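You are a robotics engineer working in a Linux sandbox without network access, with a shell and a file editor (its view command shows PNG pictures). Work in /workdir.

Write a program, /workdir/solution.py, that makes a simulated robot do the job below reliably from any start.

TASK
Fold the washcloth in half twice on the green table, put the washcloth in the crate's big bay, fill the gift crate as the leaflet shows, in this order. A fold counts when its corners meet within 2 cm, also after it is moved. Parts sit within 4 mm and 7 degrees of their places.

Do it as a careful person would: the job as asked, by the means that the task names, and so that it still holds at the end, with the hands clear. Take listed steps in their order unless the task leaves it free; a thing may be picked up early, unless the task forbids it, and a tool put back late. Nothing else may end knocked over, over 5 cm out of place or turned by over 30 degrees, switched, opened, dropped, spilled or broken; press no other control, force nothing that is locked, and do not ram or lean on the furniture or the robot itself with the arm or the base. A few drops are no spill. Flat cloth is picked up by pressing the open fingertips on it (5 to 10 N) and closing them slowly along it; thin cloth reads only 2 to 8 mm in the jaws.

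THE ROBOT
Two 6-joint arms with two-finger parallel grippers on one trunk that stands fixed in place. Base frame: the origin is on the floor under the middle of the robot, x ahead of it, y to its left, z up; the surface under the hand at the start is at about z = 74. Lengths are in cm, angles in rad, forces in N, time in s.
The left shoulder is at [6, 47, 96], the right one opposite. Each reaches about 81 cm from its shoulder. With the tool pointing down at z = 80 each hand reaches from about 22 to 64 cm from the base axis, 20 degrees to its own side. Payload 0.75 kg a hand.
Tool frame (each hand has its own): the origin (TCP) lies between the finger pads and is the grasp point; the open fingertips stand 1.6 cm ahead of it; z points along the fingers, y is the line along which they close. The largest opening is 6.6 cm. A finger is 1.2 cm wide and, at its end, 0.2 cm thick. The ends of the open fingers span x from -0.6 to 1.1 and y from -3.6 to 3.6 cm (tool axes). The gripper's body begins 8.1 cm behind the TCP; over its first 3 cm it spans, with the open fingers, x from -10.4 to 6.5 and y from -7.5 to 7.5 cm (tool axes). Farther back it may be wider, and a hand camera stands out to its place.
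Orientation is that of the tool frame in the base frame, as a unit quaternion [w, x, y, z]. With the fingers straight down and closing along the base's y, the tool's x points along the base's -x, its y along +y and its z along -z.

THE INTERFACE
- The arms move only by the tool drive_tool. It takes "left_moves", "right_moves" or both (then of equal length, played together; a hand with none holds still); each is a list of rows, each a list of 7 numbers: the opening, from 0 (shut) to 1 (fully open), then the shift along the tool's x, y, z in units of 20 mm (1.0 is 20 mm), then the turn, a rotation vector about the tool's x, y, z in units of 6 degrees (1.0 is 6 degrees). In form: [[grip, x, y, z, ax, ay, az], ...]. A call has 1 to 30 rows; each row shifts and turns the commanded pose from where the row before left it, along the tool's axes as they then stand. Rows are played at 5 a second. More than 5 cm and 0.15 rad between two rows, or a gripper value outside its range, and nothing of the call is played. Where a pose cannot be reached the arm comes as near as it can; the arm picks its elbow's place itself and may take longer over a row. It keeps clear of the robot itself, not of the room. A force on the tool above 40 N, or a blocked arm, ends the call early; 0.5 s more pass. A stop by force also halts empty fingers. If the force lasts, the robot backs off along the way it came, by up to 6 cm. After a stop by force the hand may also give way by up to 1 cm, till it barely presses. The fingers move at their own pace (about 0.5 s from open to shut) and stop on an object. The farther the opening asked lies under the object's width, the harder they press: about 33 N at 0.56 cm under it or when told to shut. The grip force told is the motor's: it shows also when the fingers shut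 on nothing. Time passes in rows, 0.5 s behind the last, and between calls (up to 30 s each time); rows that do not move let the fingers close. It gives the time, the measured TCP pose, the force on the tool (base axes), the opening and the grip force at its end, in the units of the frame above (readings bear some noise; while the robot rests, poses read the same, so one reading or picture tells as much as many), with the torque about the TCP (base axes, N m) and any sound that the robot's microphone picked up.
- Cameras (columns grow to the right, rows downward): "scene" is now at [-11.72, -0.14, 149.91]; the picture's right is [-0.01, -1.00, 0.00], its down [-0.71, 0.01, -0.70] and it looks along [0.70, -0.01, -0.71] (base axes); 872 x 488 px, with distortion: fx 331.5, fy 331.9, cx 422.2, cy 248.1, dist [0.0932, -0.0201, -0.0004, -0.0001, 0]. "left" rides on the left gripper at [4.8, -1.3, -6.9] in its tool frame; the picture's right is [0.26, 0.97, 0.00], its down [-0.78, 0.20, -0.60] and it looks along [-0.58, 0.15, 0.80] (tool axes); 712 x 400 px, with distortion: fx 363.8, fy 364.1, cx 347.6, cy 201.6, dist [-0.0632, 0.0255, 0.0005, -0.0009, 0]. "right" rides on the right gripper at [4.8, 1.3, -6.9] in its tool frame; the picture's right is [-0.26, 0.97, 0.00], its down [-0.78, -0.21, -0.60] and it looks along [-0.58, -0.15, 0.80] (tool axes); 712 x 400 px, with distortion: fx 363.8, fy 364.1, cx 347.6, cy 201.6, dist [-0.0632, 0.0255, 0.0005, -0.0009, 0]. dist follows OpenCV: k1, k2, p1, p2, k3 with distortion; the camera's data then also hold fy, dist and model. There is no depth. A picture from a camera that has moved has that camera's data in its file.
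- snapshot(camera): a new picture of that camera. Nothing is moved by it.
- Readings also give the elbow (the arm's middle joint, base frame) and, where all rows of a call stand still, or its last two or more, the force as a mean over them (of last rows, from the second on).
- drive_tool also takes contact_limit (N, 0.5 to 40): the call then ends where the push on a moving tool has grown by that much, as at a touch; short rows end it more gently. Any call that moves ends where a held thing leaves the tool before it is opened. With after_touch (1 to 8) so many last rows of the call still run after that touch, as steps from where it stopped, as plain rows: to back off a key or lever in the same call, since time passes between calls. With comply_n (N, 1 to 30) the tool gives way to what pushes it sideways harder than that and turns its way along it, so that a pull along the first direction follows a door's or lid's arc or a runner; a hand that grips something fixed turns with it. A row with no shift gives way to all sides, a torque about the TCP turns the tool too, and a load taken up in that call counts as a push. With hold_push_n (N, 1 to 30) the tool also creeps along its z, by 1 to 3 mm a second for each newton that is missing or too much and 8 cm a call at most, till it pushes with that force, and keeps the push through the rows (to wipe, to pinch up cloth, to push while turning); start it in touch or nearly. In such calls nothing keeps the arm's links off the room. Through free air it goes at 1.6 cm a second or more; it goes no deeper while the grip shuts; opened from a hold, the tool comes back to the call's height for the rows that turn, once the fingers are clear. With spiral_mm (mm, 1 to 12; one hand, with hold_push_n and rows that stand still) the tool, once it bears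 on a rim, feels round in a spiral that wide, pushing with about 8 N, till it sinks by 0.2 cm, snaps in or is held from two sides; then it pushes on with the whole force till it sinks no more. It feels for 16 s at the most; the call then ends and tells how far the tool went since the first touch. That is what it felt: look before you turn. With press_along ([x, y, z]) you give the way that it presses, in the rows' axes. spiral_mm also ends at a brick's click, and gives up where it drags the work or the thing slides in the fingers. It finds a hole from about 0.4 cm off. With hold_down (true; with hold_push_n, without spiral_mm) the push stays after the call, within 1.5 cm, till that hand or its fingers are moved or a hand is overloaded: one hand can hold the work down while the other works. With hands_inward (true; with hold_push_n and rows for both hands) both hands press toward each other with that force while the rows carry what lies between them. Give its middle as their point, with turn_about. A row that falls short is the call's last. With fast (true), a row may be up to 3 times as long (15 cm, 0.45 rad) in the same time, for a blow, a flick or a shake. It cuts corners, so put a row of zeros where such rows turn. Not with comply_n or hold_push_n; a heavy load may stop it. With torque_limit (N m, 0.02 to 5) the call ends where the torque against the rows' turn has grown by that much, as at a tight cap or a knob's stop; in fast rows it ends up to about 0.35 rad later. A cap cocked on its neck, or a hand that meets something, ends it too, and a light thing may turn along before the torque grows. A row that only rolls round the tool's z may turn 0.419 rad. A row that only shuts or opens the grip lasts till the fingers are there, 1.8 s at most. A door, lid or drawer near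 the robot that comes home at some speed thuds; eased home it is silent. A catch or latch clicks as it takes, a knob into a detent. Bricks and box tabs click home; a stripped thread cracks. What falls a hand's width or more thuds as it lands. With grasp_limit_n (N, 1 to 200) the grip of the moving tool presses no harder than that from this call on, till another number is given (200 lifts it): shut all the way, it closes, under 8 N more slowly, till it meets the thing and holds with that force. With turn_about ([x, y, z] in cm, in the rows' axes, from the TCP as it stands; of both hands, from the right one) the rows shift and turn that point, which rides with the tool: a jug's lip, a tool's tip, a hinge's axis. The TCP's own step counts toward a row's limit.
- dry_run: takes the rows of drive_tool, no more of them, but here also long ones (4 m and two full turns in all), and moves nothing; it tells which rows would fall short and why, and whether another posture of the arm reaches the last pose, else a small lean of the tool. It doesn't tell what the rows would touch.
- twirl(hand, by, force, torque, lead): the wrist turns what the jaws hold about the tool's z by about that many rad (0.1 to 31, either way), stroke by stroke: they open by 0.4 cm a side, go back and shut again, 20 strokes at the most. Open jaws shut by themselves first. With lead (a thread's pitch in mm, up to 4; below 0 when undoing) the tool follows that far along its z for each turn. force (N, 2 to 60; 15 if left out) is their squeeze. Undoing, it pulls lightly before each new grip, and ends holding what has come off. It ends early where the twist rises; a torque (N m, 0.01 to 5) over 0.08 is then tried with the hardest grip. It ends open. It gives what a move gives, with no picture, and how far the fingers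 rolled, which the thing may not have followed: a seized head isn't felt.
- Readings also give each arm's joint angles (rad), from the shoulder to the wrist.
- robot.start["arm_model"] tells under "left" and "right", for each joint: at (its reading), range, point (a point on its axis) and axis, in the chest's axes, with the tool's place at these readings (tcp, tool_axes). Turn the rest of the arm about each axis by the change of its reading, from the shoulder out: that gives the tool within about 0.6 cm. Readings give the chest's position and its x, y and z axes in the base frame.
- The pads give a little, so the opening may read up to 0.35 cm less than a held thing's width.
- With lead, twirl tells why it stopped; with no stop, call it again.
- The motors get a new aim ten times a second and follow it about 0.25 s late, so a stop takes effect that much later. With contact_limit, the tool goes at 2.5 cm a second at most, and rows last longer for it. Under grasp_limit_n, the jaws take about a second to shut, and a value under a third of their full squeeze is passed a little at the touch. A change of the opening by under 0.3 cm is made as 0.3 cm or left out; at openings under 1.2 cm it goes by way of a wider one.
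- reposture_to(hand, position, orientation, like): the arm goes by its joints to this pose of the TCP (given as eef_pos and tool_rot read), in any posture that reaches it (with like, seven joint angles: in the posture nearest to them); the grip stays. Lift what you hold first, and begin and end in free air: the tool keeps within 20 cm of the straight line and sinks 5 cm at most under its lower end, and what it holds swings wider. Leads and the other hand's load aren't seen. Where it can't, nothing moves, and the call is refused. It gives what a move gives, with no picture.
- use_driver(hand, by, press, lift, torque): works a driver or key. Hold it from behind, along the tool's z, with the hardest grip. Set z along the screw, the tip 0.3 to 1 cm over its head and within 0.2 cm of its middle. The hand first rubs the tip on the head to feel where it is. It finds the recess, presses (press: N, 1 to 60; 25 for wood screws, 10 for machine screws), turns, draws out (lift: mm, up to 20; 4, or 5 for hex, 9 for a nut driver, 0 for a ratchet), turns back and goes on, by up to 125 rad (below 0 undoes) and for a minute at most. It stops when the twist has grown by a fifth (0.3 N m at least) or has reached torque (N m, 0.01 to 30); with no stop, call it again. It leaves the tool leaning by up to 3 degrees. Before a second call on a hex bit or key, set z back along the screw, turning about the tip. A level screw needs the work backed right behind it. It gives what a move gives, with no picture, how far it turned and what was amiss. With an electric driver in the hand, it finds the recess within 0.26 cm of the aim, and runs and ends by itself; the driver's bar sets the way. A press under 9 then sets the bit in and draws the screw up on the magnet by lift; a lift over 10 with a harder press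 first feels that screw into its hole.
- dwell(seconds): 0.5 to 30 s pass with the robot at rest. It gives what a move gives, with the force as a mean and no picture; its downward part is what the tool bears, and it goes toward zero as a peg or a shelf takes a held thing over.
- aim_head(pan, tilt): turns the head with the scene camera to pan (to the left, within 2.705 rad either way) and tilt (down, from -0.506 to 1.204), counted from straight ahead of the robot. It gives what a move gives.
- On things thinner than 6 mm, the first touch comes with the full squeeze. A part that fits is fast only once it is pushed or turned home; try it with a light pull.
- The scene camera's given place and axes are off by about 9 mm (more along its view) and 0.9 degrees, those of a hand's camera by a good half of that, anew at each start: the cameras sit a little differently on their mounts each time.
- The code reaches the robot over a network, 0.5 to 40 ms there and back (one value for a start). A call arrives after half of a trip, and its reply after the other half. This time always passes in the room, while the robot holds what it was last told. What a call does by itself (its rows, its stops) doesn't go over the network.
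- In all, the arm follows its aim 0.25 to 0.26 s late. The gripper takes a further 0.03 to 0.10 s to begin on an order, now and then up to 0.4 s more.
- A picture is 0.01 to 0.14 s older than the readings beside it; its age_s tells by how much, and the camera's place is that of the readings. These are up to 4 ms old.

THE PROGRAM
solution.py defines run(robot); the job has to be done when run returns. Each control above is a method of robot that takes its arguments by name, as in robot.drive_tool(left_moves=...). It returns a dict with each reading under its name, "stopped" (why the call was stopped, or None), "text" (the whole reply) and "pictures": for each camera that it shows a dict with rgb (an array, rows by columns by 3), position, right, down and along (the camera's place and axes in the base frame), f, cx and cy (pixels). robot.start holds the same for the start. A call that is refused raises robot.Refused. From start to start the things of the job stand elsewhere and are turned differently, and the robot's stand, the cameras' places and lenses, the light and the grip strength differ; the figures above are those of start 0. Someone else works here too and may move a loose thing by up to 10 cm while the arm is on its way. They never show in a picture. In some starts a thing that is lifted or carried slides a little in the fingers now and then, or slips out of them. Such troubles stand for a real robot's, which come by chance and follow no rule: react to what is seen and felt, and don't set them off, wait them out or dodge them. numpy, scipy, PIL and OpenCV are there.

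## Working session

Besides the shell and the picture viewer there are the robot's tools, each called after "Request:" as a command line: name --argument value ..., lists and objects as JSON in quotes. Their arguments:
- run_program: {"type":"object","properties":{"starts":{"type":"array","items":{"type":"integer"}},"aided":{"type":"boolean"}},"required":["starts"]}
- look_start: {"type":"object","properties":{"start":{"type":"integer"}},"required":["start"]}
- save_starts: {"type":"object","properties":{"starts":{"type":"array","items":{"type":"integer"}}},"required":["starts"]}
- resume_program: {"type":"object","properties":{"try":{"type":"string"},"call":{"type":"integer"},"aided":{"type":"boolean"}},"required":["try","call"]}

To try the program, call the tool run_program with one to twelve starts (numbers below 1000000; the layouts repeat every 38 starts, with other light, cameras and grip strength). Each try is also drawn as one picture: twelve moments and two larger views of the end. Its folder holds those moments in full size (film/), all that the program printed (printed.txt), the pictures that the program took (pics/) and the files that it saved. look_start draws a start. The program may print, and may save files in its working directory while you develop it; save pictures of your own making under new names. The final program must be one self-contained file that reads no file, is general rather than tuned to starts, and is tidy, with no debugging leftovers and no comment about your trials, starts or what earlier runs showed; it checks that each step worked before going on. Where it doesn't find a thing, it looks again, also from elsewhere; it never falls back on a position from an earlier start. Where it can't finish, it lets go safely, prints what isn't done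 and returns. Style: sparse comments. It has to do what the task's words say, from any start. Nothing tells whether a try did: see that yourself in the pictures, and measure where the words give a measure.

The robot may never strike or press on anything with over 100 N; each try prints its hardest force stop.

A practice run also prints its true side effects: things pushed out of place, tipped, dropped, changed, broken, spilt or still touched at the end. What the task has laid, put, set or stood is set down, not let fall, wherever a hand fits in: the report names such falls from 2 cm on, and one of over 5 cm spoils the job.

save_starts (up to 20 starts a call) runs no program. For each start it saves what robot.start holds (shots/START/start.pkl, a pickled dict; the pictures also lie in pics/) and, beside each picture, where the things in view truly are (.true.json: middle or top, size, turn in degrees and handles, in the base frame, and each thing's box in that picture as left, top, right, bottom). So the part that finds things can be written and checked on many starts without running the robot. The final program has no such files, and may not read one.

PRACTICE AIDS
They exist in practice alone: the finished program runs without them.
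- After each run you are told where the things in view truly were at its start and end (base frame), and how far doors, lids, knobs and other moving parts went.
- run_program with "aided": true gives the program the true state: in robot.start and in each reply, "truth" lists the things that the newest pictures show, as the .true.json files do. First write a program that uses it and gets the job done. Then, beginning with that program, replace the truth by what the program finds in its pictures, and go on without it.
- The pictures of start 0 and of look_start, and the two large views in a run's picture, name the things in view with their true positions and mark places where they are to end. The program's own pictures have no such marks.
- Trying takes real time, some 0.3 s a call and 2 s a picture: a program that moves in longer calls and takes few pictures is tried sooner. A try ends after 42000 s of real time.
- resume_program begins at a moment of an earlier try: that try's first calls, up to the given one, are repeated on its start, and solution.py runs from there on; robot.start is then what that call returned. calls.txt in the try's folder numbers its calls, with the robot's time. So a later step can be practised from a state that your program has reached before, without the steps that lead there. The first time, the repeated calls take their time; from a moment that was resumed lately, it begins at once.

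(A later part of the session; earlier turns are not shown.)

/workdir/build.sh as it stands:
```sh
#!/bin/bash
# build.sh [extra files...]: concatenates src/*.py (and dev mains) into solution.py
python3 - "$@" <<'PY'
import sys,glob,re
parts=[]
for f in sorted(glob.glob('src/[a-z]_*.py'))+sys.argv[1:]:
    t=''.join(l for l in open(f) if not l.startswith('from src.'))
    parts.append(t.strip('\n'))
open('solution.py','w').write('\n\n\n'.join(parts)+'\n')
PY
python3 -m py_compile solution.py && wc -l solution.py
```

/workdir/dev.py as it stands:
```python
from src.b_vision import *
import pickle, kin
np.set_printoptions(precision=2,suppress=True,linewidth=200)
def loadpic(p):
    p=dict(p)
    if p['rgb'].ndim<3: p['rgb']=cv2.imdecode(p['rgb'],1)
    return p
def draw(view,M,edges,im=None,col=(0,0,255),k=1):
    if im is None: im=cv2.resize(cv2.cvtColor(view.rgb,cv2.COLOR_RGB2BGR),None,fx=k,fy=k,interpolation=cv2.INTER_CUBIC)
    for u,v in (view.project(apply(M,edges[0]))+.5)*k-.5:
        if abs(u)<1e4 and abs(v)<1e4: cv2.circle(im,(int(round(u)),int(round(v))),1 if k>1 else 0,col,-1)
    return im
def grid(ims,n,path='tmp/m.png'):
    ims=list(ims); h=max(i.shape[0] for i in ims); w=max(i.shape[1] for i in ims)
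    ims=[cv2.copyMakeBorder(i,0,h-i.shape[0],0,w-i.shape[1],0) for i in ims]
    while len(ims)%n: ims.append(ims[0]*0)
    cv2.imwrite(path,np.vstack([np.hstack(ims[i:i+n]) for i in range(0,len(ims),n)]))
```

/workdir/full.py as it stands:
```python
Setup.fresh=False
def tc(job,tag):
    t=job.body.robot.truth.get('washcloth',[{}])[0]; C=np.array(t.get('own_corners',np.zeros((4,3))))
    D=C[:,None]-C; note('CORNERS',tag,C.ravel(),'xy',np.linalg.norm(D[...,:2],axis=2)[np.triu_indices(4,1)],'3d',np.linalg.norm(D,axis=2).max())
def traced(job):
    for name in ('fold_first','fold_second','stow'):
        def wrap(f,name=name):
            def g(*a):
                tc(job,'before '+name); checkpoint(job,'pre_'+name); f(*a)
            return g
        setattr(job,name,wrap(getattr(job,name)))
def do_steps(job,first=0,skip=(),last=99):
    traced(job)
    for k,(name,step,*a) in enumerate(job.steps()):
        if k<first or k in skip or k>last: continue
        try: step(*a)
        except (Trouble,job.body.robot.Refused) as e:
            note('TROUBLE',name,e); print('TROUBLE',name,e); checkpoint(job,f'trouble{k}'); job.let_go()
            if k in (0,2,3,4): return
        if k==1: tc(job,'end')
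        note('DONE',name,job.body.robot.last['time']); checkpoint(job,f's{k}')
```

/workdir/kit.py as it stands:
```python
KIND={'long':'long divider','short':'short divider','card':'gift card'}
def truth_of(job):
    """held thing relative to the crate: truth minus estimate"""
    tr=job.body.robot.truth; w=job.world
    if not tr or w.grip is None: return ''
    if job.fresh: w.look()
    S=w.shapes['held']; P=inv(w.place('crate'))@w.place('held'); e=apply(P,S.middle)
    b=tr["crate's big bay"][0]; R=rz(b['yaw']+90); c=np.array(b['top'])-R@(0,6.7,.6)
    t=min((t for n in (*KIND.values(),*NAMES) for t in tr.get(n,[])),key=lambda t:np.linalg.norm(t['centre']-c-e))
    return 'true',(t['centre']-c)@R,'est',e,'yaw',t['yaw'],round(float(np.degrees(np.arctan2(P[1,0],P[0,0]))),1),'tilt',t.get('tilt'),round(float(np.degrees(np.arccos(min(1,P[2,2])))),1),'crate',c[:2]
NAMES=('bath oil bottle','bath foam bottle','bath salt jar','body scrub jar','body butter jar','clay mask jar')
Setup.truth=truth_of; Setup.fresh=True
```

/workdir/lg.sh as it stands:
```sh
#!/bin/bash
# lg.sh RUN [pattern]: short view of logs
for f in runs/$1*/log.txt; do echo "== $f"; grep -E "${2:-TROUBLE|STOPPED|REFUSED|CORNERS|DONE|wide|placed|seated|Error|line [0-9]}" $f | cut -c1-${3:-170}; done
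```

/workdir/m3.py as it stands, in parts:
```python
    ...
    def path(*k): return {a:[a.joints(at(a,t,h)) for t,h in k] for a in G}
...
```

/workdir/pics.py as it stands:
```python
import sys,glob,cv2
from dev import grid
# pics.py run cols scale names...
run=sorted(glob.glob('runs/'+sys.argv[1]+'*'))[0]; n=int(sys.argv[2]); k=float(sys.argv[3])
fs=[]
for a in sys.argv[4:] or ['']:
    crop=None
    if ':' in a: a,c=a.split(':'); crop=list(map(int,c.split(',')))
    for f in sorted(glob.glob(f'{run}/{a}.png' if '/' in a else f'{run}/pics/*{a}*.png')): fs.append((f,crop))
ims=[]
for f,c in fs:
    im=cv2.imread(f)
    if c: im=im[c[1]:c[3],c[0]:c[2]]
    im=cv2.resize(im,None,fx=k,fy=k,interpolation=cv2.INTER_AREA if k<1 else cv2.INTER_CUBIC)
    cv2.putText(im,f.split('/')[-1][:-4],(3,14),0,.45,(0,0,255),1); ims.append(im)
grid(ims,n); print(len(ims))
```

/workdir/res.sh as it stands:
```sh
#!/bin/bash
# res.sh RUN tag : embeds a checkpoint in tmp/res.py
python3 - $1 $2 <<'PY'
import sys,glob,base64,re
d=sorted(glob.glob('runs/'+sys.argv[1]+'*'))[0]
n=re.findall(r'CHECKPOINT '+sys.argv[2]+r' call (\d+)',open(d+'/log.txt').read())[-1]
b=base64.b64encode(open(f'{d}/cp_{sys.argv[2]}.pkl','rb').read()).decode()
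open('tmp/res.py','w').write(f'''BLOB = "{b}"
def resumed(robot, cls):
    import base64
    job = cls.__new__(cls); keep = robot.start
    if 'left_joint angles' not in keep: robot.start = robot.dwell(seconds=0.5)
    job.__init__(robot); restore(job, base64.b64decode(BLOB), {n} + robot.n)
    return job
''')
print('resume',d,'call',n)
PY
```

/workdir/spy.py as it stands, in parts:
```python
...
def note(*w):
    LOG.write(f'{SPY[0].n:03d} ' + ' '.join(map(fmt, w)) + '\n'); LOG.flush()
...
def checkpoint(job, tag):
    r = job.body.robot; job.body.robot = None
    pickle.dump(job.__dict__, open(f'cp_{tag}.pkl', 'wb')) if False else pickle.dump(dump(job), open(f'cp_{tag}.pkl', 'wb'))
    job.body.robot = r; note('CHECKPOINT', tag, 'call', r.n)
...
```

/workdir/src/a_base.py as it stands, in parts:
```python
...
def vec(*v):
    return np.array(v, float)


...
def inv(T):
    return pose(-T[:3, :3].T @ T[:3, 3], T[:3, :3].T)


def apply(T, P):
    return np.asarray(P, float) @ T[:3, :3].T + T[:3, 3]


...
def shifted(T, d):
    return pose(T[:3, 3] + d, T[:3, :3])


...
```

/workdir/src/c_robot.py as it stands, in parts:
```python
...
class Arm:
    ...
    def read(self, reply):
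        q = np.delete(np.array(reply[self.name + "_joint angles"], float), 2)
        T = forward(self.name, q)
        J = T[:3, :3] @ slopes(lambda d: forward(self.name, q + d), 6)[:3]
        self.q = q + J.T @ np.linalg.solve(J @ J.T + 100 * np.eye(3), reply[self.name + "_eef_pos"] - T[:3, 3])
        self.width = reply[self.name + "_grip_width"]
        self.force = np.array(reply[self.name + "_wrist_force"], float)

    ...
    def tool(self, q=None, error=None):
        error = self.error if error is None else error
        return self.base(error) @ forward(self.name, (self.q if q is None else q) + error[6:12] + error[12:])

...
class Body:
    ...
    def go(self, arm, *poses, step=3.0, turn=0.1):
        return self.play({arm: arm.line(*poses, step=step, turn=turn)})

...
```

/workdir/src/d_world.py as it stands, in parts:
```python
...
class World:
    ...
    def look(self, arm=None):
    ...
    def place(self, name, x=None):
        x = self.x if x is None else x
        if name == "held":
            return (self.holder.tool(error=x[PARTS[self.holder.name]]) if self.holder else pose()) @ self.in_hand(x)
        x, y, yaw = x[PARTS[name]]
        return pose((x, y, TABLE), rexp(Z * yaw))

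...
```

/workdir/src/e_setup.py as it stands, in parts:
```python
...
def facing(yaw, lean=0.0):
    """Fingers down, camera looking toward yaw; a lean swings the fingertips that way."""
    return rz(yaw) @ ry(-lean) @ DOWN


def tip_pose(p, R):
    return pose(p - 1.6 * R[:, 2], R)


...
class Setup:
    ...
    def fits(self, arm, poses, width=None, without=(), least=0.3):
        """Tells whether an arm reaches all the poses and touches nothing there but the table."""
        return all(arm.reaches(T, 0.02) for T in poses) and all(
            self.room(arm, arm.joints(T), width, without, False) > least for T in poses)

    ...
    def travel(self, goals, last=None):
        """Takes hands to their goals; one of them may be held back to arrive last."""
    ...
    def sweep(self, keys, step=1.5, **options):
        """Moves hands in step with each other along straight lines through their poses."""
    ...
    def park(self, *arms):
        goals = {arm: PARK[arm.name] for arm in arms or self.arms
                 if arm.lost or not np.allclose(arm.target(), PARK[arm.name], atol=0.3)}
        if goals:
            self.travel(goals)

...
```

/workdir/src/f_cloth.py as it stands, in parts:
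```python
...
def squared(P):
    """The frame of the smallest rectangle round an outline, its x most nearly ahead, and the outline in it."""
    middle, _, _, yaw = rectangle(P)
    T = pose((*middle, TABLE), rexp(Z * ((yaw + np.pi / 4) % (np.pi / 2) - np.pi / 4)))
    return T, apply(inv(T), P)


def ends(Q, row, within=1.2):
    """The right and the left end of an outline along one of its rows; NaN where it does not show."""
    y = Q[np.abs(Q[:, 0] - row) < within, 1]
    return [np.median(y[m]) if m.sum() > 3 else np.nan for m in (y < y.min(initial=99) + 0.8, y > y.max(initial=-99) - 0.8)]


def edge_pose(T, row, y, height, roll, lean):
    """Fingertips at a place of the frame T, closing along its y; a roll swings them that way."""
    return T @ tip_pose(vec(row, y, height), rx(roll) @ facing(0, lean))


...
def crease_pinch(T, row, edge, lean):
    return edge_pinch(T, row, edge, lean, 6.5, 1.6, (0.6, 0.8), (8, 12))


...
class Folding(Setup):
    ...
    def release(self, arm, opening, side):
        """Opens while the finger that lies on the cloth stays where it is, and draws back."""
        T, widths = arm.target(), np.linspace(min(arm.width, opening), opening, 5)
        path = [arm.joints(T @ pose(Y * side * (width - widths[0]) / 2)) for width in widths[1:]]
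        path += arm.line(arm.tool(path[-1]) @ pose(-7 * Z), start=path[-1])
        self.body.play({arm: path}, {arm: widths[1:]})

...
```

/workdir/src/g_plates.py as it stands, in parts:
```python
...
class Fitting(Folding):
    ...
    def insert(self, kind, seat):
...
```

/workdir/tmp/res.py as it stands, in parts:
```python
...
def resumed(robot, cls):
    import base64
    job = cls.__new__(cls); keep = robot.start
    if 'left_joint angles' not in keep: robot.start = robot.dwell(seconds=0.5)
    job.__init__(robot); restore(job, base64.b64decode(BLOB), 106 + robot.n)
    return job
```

View /workdir/tmp/m.png

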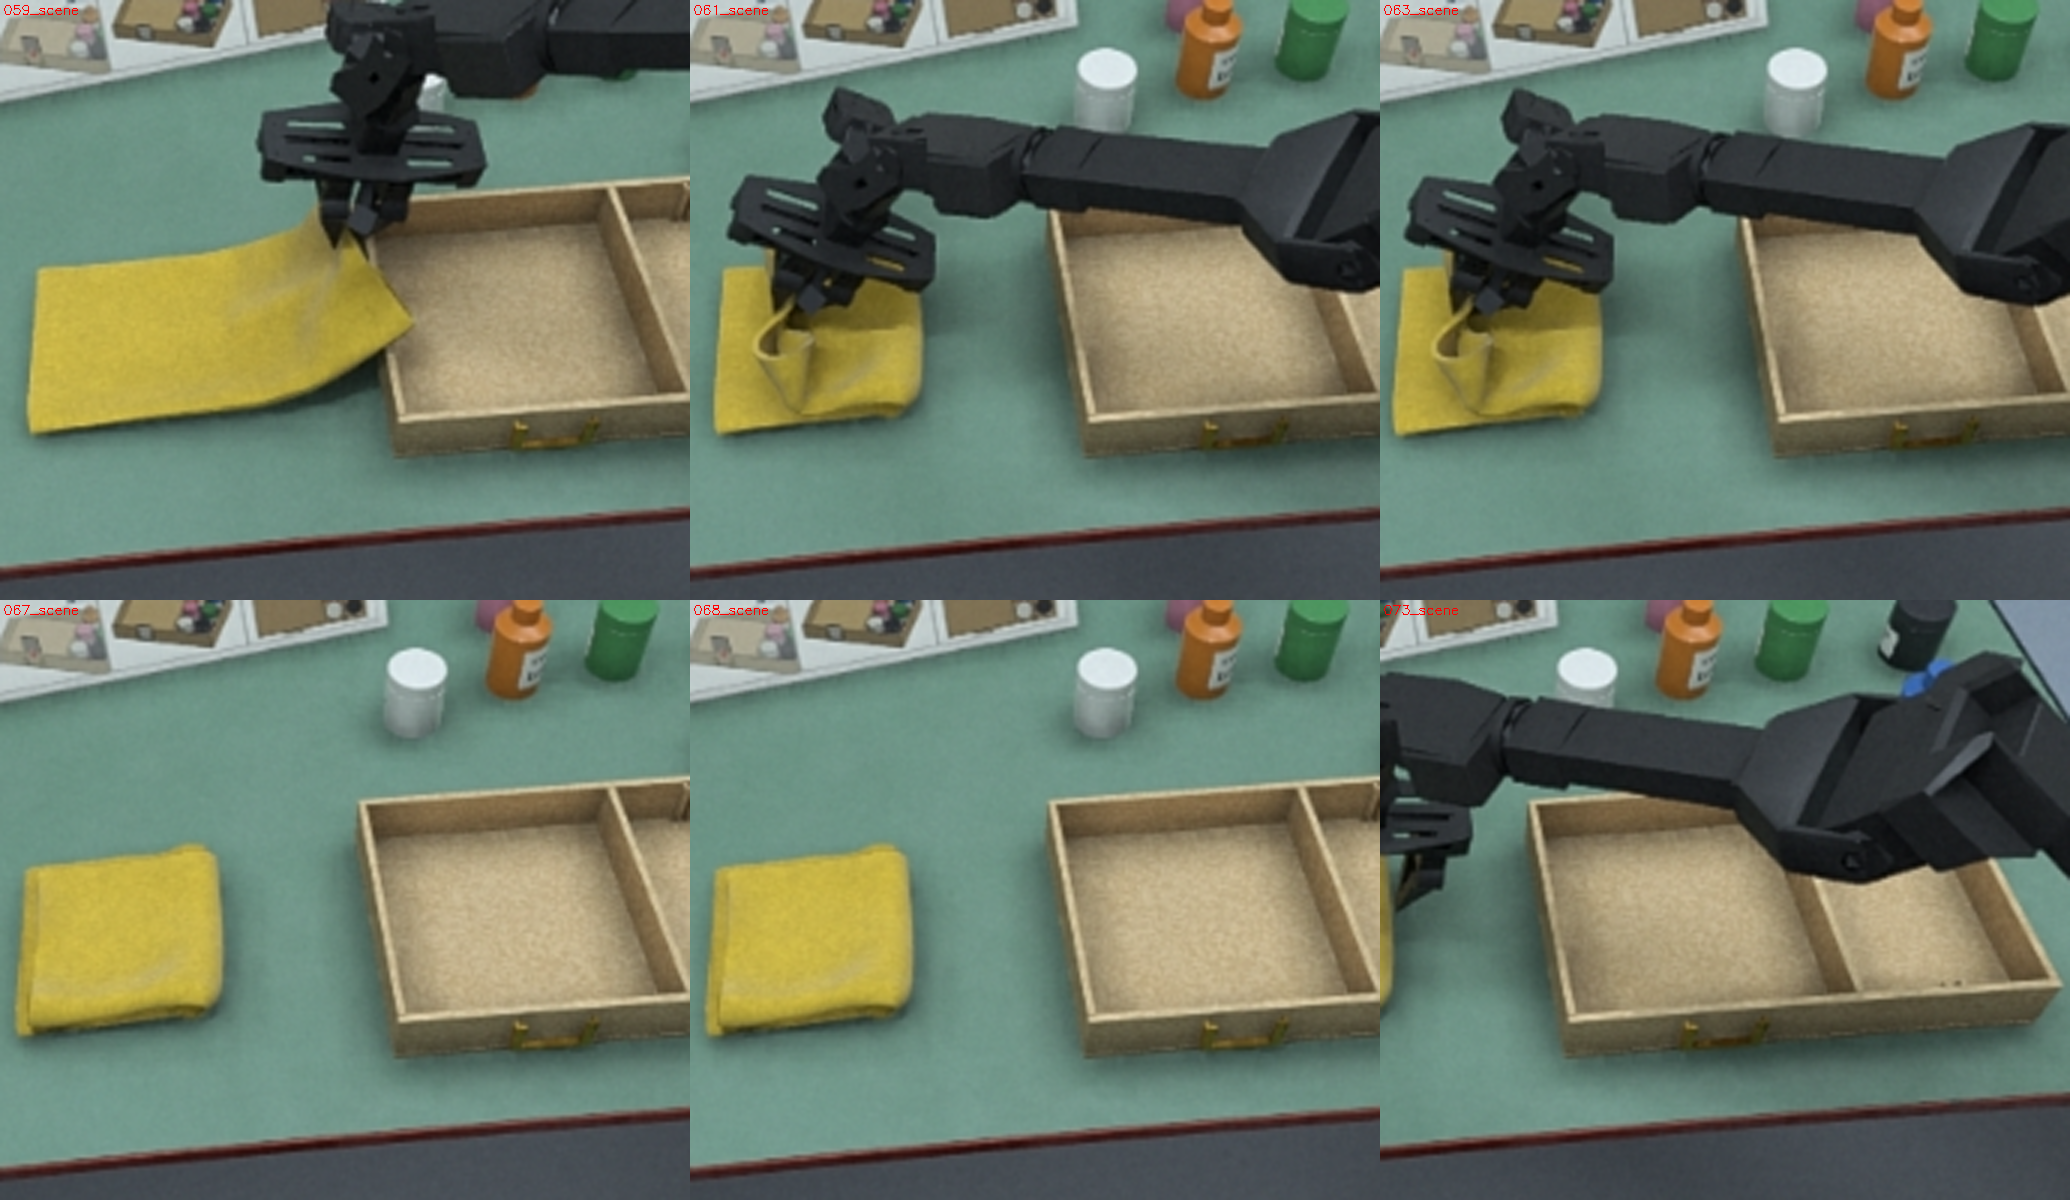

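```bash
cd /workdir && ls runs/037*/film; python3 pics.py 037 3 2.6 084_scene:430,220,660,380 237_scene:430,220,660,380 ; cp tmp/m.png tmp/m1.png; python3 pics.py 037 2 1 383_right 364_right 375_right 380_right; cp tmp/m.png tmp/m2.png; python3 - <<'E'
import cv2,numpy as np
a=cv2.imread('/workdir/tmp/m1.png');b=cv2.imread('/workdir/tmp/m2.png')
w=max(a.shape[1],b.shape[1])
p=lambda i:np.pad(i,((0,0),(0,w-i.shape[1]),(0,0)))
cv2.imwrite('/workdir/tmp/m.png',np.vstack([p(a),p(b)])[:,:1424])
E
```

```text
00_0s.png
01_40s.png
02_76s.png
03_111s.png
04_149s.png
05_201s.png
06_253s.png
07_297s.png
08_344s.png
09_421s.png
10_479s.png
11_507s.png
2
4
```

View /workdir/tmp/m.png

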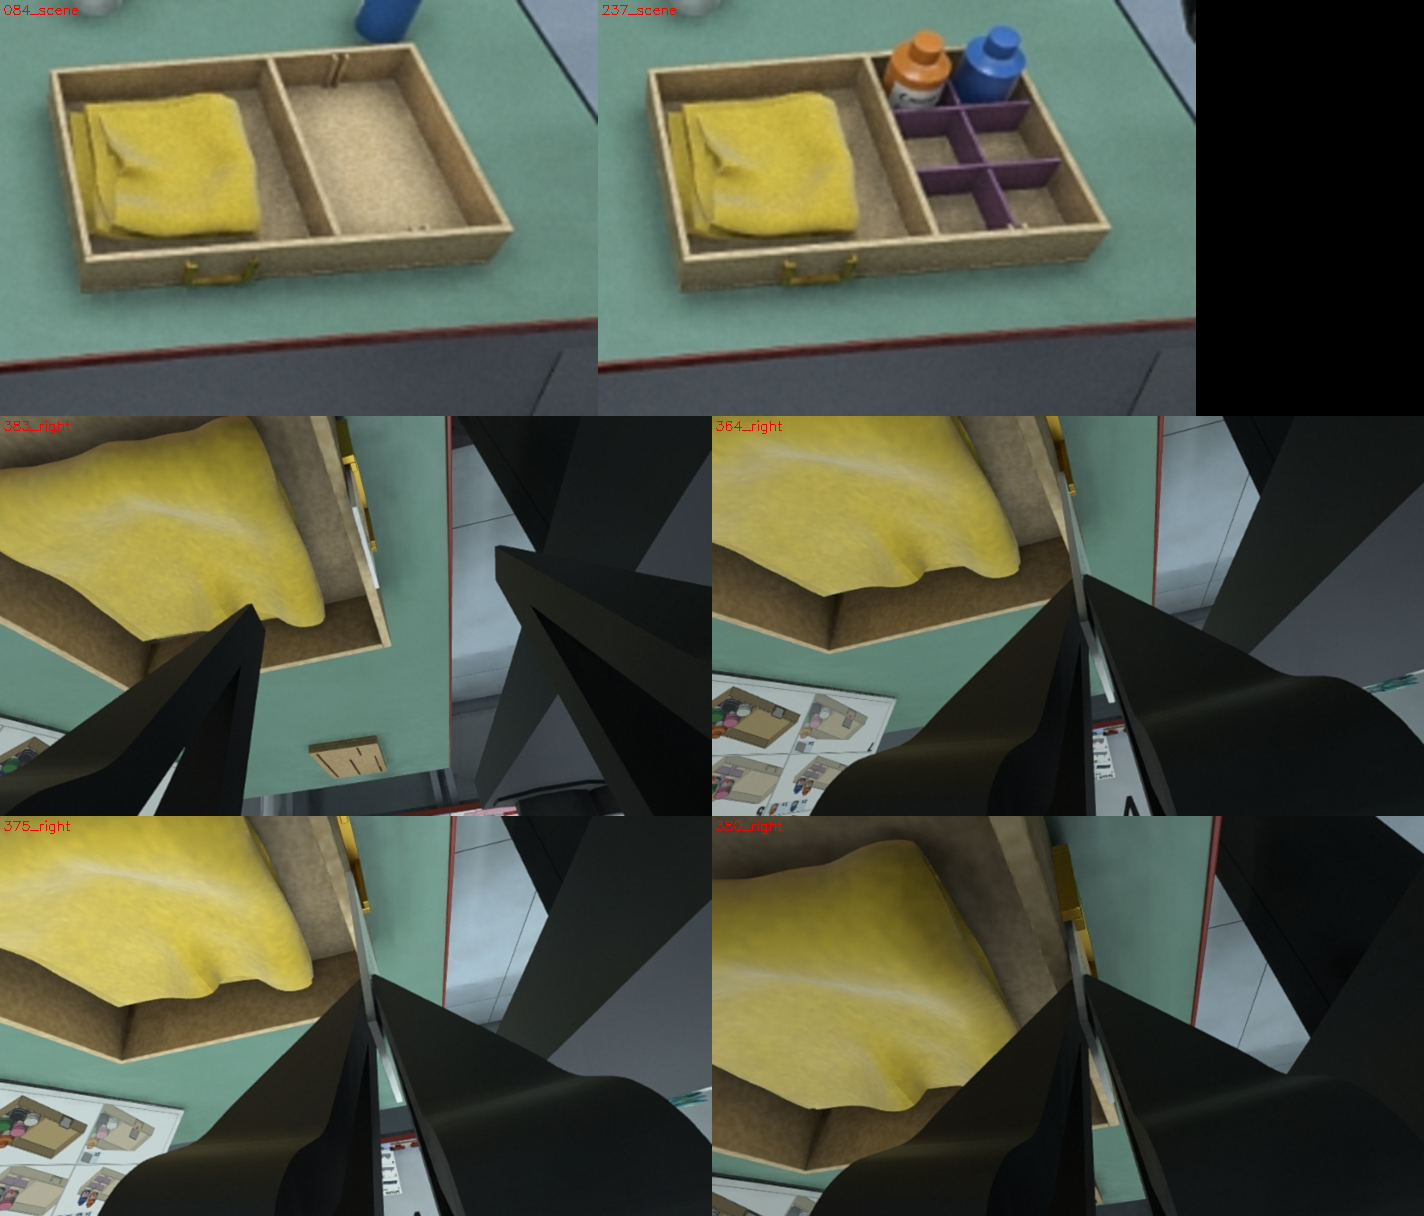

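```bash
cd /workdir
cat > m26.py <<'E'
def rel(job,tag):
    job.world.look()
    t=job.body.robot.truth.get('washcloth',[{}])[0]; C=np.array(t.get('own_corners',np.zeros((4,3))))
    C=apply(inv(job.world.place('crate')),C); D=C[:,None]-C
    note('REL',tag,C[0],'top',C[1]-C[0],'3rd',C[2]-C[0],'2nd',C[3]-C[0],'xy',np.linalg.norm(D[...,:2],axis=2).max(),'3d',np.linalg.norm(D,axis=2).max(),'w',job.right.width)
    return C
def stow_exp(self):
    arm, crate = self.right, self.world.place("crate")
    outline=self.outline(1.3)
    T, Q = squared(outline)
    for lean in (5, 12, 19, 26):
        pinch = crease_pinch(T, 0, ends(Q, 0)[0], lean)
        way = [edge_pose(crate, 0.7, y, height, roll, lean) for y, height, roll in
               ((22, 7.3, 10), (14.1, 7.3, 5), (8.5, 4.3, 5), (3.0, 2.1, 8))]
        if self.fits(arm, [pinch[0], pinch[-1], shifted(pinch[-1], 3.5 * Z)], 6.5) and self.fits(arm, way, 1.5):
            break
    rel(self,'before')
    if self.pinch({arm: pinch}, outline, 6.5, 1.6, 7, 0.7):
        rel(self,'pinched'); self.world.look(arm)
        for i,w in enumerate(way):
            self.sweep({arm: [w]}); rel(self,f'way{i}')
    self.release(arm, 3.5, -1); rel(self,'released')
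def snug(self):
    arm, crate = self.right, self.world.place("crate")
    self.park(); checkpoint(self,'stowed'); C=rel(self,'parked')
    Q=apply(inv(crate),self.outline(1.5)); note('outline',Q[:,:2].min(0),Q[:,:2].max(0))
    p=C[1,:2]-(4.0,4.0); d=vec(9.3,16.2)-C[1,:2]
    P=lambda p,h: crate@tip_pose(vec(*p,h),facing(45,0))
    arm.opening=0
    self.travel({arm:P(p,6)}); self.world.look(arm)
    self.body.go(arm,P(p,1.9),step=0.8); rel(self,'touch'); note('force',arm.force,apply(inv(crate)@arm.tool(),1.6*Z))
    for k in (1,2,3):
        self.body.go(arm,P(p+d*k/3,1.9),step=0.5); rel(self,f'drag{k}'); note('force',arm.force,apply(inv(crate)@arm.tool(),1.6*Z))
    self.body.go(arm,P(p+d,6),step=0.8); rel(self,'lifted'); self.world.look(arm)
    self.park(); rel(self,'end')
@guarded
def run(robot):
    job=resumed(robot,Job)
    stow_exp(job); snug(job)
E
./res.sh 037 pre_stow; ./build.sh spy.py tmp/res.py kit.py full.py m26.py
```

```text
resume runs/037_start1 call 58
1870 solution.py
```

Request:
resume_program --try "runs/037_start1" --call 58 --aided true

```text
start 1: the program ran to its end; ended at 133 s after 42 calls; force stops 0; side effects: none; picture: runs/038_start1/film.png
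truly, at the start (base frame, cm): washcloth middle [42.2, 5.2, 74.4], its own corners [[27.4, 20.0, 74.3], [27.2, -9.4, 74.3], [56.5, -9.3, 74.4], [57.2, 19.6, 74.3]], 100% lying open; green table top [65.5, -3.0, 74.0], turned -90.0 degrees; crate's big bay top [38.3, -23.3, 74.6], turned -90.0 degrees; long divider middle [45.6, 32.4, 76.5], turned -94.0 degrees; short divider middle [41.3, 36.0, 76.5], turned -94.0 degrees; short divider middle [36.8, 36.3, 76.5], turned -94.0 degrees; gift card middle [38.3, 25.7, 77.2], turned -94.0 degrees; bath oil bottle middle [66.1, -30.2, 78.9], turned -20.0 degrees; bath foam bottle middle [55.2, -48.0, 78.9], turned 92.0 degrees; bath salt jar middle [75.2, -31.2, 77.7], turned 9.0 degrees; body scrub jar middle [67.7, -40.3, 77.7], turned 106.0 degrees; body butter jar middle [62.2, -20.0, 77.2], turned 94.0 degrees; clay mask jar middle [67.8, -52.2, 77.2], turned 135.0 degrees; divider rack middle [41.1, 32.8, 74.7], turned -94.0 degrees; lane divider middle [61.0, -80.5, 76.9], turned -90.0 degrees; lane divider middle [61.0, -85.5, 76.9], turned -90.0 degrees
truly, at the end (base frame, cm): washcloth middle [39.4, -22.0, 75.8], its own corners [[45.6, -15.7, 74.9], [46.3, -15.7, 76.8], [46.9, -14.3, 75.8], [46.7, -14.1, 75.2]], 27% lying open; green table top [65.5, -3.0, 74.0], turned -90.0 degrees; crate's big bay top [38.3, -23.3, 74.6], turned -90.0 degrees; long divider middle [45.6, 32.4, 76.5], turned -94.0 degrees; short divider middle [41.3, 36.0, 76.5], turned -94.0 degrees; short divider middle [36.8, 36.3, 76.5], turned -94.0 degrees; gift card middle [38.3, 25.7, 77.2], turned -94.0 degrees; bath oil bottle middle [66.1, -30.2, 78.9], turned -20.0 degrees; bath foam bottle middle [55.2, -48.0, 78.9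], turned 92.0 degrees; bath salt jar middle [75.2, -31.2, 77.7], turned 9.0 degrees; body scrub jar middle [67.7, -40.3, 77.7], turned 106.0 degrees; body butter jar middle [62.2, -20.0, 77.2], turned 94.0 degrees; clay mask jar middle [67.8, -52.2, 77.2], turned 135.0 degrees; divider rack middle [41.1, 32.8, 74.7], turned -94.0 degrees; gift crate middle [38.0, -30.0, 76.6], turned -90.0 degrees
```

```bash
cd /workdir; ./lg.sh 038 "REL|pinch|force|outline|Error|line|CHECK|STOP" 200
```

```text
== runs/038_start1/log.txt
060 REL before [ 8.65 43.14  0.3 ] top [-0.7 -0.1  1.9] 3rd [0.2 0.6 1.2] 2nd [0.5 1.2 0.5] xy 1.77 3d 2.26 w 5.04
068 pinch None (([-0.54  0.6  -0.03] 1.61))
071 REL pinched [ 9.15 43.04  0.3 ] top [-0.7 -0.   1.8] 3rd [0.3 0.7 1.2] 2nd [0.6 1.2 0.5] xy 1.77 3d 2.20 w 1.46
074 REL way0 [ 8.3  27.64  0.3 ] top [-0.5  0.5  1.6] 3rd [0.4 0.9 1. ] 2nd [0.7 1.2 0.3] xy 1.39 3d 1.90 w 1.46
076 REL way1 [ 8.03 20.54  0.3 ] top [-0.4  1.2  3.1] 3rd [0.4 1.2 1.2] 2nd [0.4 1.3 0. ] xy 1.36 3d 3.35 w 1.48
078 REL way2 [ 8.35 16.24  2.1 ] top [-0.1 -0.8  3. ] 3rd [ 0.8 -0.3  2.7] 2nd [0.9 0.  1.9] xy 1.28 3d 3.11 w 1.46
080 REL way3 [ 7.56 13.74  0.9 ] top [-0.2 -1.1  1.9] 3rd [0.9 0.  1.2] 2nd [0.8 0.6 0.6] xy 1.97 3d 2.36 w 1.46
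082 REL released [ 7.56 13.74  0.9 ] top [ 0.11 -1.6   1.9 ] 3rd [ 0.9 -0.1  1.2] 2nd [0.8 0.5 0.6] xy 2.21 3d 2.57 w 3.48
083 CHECKPOINT stowed call 83
084 REL parked [ 7.56 13.74  0.9 ] top [ 0.11 -1.6   1.9 ] 3rd [ 0.9 -0.1  1.2] 2nd [0.8 0.5 0.6] xy 2.21 3d 2.57 w 3.48
085 outline [-7.12 -1.67] [ 9.37 14.99]
089 REL touch [ 7.56 13.64  0.9 ] top [ 0.01 -1.7   2.  ] 3rd [ 0.9 -0.1  1.2] 2nd [0.8 0.6 0.6] xy 2.44 3d 2.81 w 0.00
089 force [1.3 0.5 3.9] [3.86 8.18 2.16]
091 REL drag1 [ 7.56 13.74  0.9 ] top [ 0.4 -0.9  2.2] 3rd [1.2 0.7 1.1] 2nd [0.9 1.1 0.4] xy 2.06 3d 2.74 w 0.00
091 force [-3.8 -3.3  3.2] [4.38 9.13 2.06]
093 REL drag2 [ 7.65 14.04  0.9 ] top [ 0.5 -0.2  2.1] 3rd [1.19 1.4  1.  ] 2nd [0.99 1.6  0.4 ] xy 1.89 3d 2.53 w 0.00
093 force [-5.6 -5.4  3.4] [ 4.92 10.39  2.03]
095 REL drag3 [ 7.75 14.34  0.9 ] top [0.6 0.  2. ] 3rd [1.29 1.4  1.2 ] 2nd [1.09 1.6  0.5 ] xy 1.94 3d 2.26 w 0.00
095 force [-5.  -4.2  2.8] [ 5.47 11.77  2.1 ]
097 REL lifted [ 7.75 14.34  0.9 ] top [0.7 0.  1.9] 3rd [1.29 1.4  0.9 ] 2nd [1.09 1.6  0.3 ] xy 1.94 3d 2.30 w 0.00
100 REL end [ 7.75 14.34  0.9 ] top [0.7 0.  1.9] 3rd [1.29 1.4  0.9 ] 2nd [1.09 1.6  0.3 ] xy 1.94 3d 2.30 w 0.00
```

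```bash
cd /workdir && ls runs/038*/pics | grep png | tr '\n' ' '; python3 - <<'E'
import glob,cv2,numpy as np,sys
sys.path.insert(0,'/workdir')
from dev import grid
fs=sorted(glob.glob('/workdir/runs/038*/pics/*scene.png'))
ims=[]
for f in fs[-15:]:
    im=cv2.imread(f)[200:360,360:600]; im=cv2.resize(im,None,fx=1.7,fy=1.7,interpolation=cv2.INTER_CUBIC); cv2.putText(im,f.split('/')[-1][:3],(3,14),0,.45,(0,0,255),1); ims.append(im)
ims=[ims[i] for i in (0,1,2,3,4,5,6,14)]
grid(ims,4)
a=cv2.imread('/workdir/tmp/m.png')
b=np.hstack([cv2.resize(cv2.imread(f),None,fx=.76,fy=.76) for f in sorted(glob.glob('/workdir/runs/038*/pics/*right.png'))[-3:]])
w=max(a.shape[1],b.shape[1]); p=lambda i:np.pad(i,((0,0),(0,w-i.shape[1]),(0,0)))
cv2.imwrite('/workdir/tmp/m.png',np.vstack([p(a),p(b)]))
E
```

```text
073_scene.png 074_scene.png 075_scene.png 081_scene.png 088_scene.png 089_right.png 091_scene.png 093_scene.png 095_scene.png 097_scene.png 099_scene.png 101_scene.png 102_scene.png 104_right.png 106_scene.png 108_scene.png 110_scene.png 112_scene.png 114_scene.png 115_right.png 117_scene.png 
```

View /workdir/tmp/m.png

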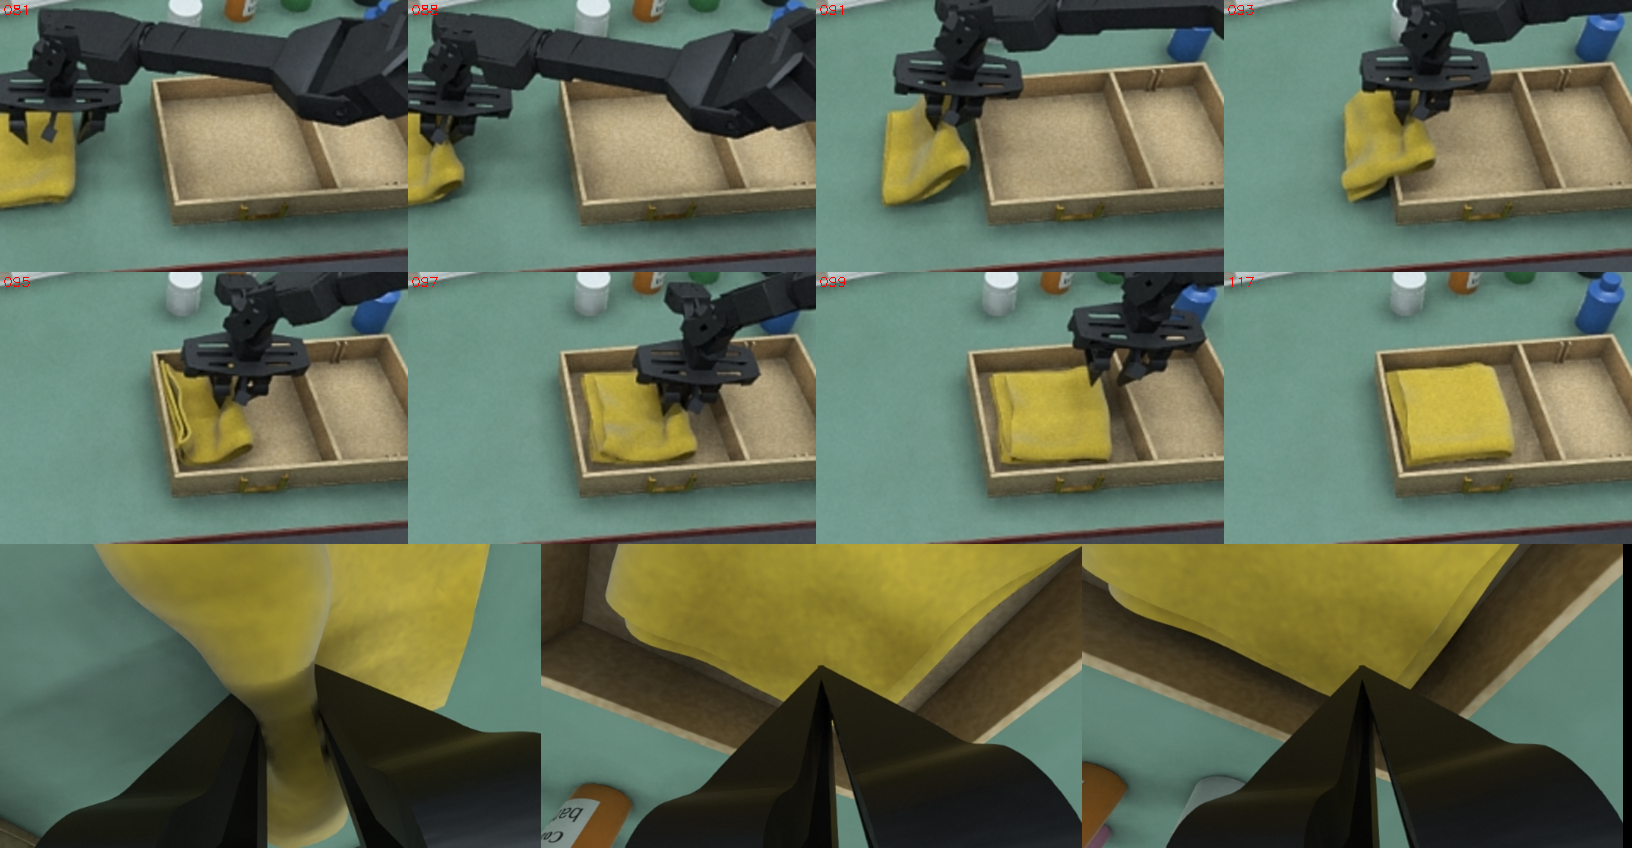

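```bash
cd /workdir && python3 - <<'E'
s=open('m26.py').read()
s=s.replace("""        rel(self,'pinched'); self.world.look(arm)
        for i,w in enumerate(way):
            self.sweep({arm: [w]}); rel(self,f'way{i}')
""","""        self.sweep({arm: way}); rel(self,'way3')
        for x,y in ((1.2,5.0),(1.7,6.2),(2.2,7.4)):
            self.sweep({arm: [edge_pose(crate,x,y,1.7,8,lean)]},0.6); rel(self,f'back{y}')
""").replace("stow_exp(job); snug(job)","stow_exp(job); snug(job)")
s=s.replace("p=C[1,:2]-(4.0,4.0); d=vec(9.3,16.2)-C[1,:2]","p=vec(4.5,9.0); d=vec(1.0,3.5)").replace("for k in (1,2,3):","for k in (3,):")
open('m27.py','w').write(s)
E
cat > cl.py <<'E'
import glob,cv2,numpy as np,sys
from dev import grid
fs=sorted(glob.glob(f'/workdir/runs/{sys.argv[1]}*/pics/*scene.png')); y0=int(sys.argv[3]) if len(sys.argv)>3 else 0
ims=[]
for f in fs[-int(sys.argv[2]):]:
    im=cv2.imread(f)[230:350,420+y0:570+y0]; im=cv2.resize(im,None,fx=2.2,fy=2.2,interpolation=cv2.INTER_CUBIC); cv2.putText(im,f.split('/')[-1][:3],(3,14),0,.45,(0,0,255),1); ims.append(im)
grid(ims,4)
E
./build.sh spy.py tmp/res.py kit.py full.py m27.py
```

```text
1870 solution.py
```

Request:
resume_program --try "runs/037_start1" --call 58 --aided true

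```text
start 1: the program ran to its end; ended at 134 s after 37 calls; force stops 0; side effects: none; picture: runs/039_start1/film.png
truly, at the start (base frame, cm): washcloth middle [42.2, 5.2, 74.4], its own corners [[27.4, 20.0, 74.3], [27.2, -9.4, 74.3], [56.5, -9.3, 74.4], [57.2, 19.6, 74.3]], 100% lying open; green table top [65.5, -3.0, 74.0], turned -90.0 degrees; crate's big bay top [38.3, -23.3, 74.6], turned -90.0 degrees; long divider middle [45.6, 32.4, 76.5], turned -94.0 degrees; short divider middle [41.3, 36.0, 76.5], turned -94.0 degrees; short divider middle [36.8, 36.3, 76.5], turned -94.0 degrees; gift card middle [38.3, 25.7, 77.2], turned -94.0 degrees; bath oil bottle middle [66.1, -30.2, 78.9], turned -20.0 degrees; bath foam bottle middle [55.2, -48.0, 78.9], turned 92.0 degrees; bath salt jar middle [75.2, -31.2, 77.7], turned 9.0 degrees; body scrub jar middle [67.7, -40.3, 77.7], turned 106.0 degrees; body butter jar middle [62.2, -20.0, 77.2], turned 94.0 degrees; clay mask jar middle [67.8, -52.2, 77.2], turned 135.0 degrees; divider rack middle [41.1, 32.8, 74.7], turned -94.0 degrees; lane divider middle [61.0, -80.5, 76.9], turned -90.0 degrees; lane divider middle [61.0, -85.5, 76.9], turned -90.0 degrees
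truly, at the end (base frame, cm): washcloth middle [39.9, -20.8, 75.9], its own corners [[46.5, -14.5, 74.9], [46.5, -13.9, 76.6], [47.1, -13.8, 76.1], [47.6, -13.8, 75.4]], 24% lying open; green table top [65.5, -3.0, 74.0], turned -90.0 degrees; crate's big bay top [38.3, -23.3, 74.6], turned -90.0 degrees; long divider middle [45.6, 32.4, 76.5], turned -94.0 degrees; short divider middle [41.3, 36.0, 76.5], turned -94.0 degrees; short divider middle [36.8, 36.3, 76.5], turned -94.0 degrees; gift card middle [38.3, 25.7, 77.2], turned -94.0 degrees; bath oil bottle middle [66.1, -30.2, 78.9], turned -20.0 degrees; bath foam bottle middle [55.2, -48.0, 78.9], turned 92.0 degrees; bath salt jar middle [75.2, -31.2, 77.7], turned 9.0 degrees; body scrub jar middle [67.7, -40.3, 77.7], turned 106.0 degrees; body butter jar middle [62.2, -20.0, 77.2], turned 94.0 degrees; clay mask jar middle [67.8, -52.2, 77.2], turned 135.0 degrees; divider rack middle [41.1, 32.8, 74.7], turned -94.0 degrees; gift crate middle [38.0, -30.0, 76.6], turned -90.0 degrees
```

```bash
cd /workdir; ./lg.sh 039 "REL|pinch|force|outline|Error|line|CHECK|STOP" 200; python3 cl.py 039 12
```

```text
== runs/039_start1/log.txt
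060 REL before [ 8.65 43.14  0.3 ] top [-0.7 -0.1  1.9] 3rd [0.2 0.6 1.2] 2nd [0.5 1.2 0.5] xy 1.77 3d 2.26 w 5.04
069 pinch None (([-0.47  0.47 -0.07] 1.18))
073 REL way3 [ 8.55 15.14  1.  ] top [-1.59 -2.31  1.7 ] 3rd [ 0.01 -1.5   1.1 ] 2nd [ 0.51 -1.5   0.5 ] xy 2.80 3d 3.28 w 1.08
075 REL back5.0 [ 8.55 15.14  0.9 ] top [-1.29 -1.6   1.8 ] 3rd [ 0.3 -0.9  1.2] 2nd [ 0.7 -0.9  0.6] xy 2.12 3d 2.74 w 1.04
077 REL back6.2 [ 8.55 15.14  0.9 ] top [-0.7 -1.2  1.8] 3rd [ 0.5 -0.6  1.2] 2nd [ 1.  -0.6  0.6] xy 1.80 3d 2.27 w 1.06
079 REL back7.4 [ 8.55 15.44  0.9 ] top [-0.4 -0.4  1.8] 3rd [0.7 0.1 1.2] 2nd [ 1.2 -0.3  0.5] xy 1.60 3d 2.06 w 1.06
081 REL released [ 8.65 15.44  0.9 ] top [-0.4 -0.5  1.8] 3rd [0.6 0.2 1.2] 2nd [ 1.1 -0.2  0.6] xy 1.53 3d 1.94 w 3.46
082 CHECKPOINT stowed call 82
083 REL parked [ 8.65 15.44  0.9 ] top [-0.4 -0.5  1.8] 3rd [0.6 0.2 1.2] 2nd [ 1.1 -0.2  0.6] xy 1.53 3d 1.94 w 3.46
084 outline [-5.92  0.78] [10.54 15.97]
088 REL touch [ 8.65 15.44  0.9 ] top [-0.4 -0.6  1.9] 3rd [0.6 0.2 1.2] 2nd [ 1.1 -0.2  0.6] xy 1.55 3d 2.03 w 0.00
088 force [-1.3 -0.1  3.3] [4.54 9.18 2.12]
090 REL drag3 [ 8.65 15.54  0.9 ] top [-0.1  0.7  1.9] 3rd [0.6 0.7 1.2] 2nd [1.1 0.7 0.6] xy 1.30 3d 2.03 w 0.00
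090 force [-4.3 -4.   2.7] [ 5.71 12.24  2.21]
092 REL lifted [ 8.65 15.54  0.9 ] top [-0.   0.6  1.7] 3rd [0.6 0.7 1.2] 2nd [1.1 0.7 0.5] xy 1.30 3d 1.80 w 0.00
095 REL end [ 8.65 15.54  0.9 ] top [-0.   0.6  1.7] 3rd [0.6 0.7 1.2] 2nd [1.1 0.7 0.5] xy 1.30 3d 1.80 w 0.00
```

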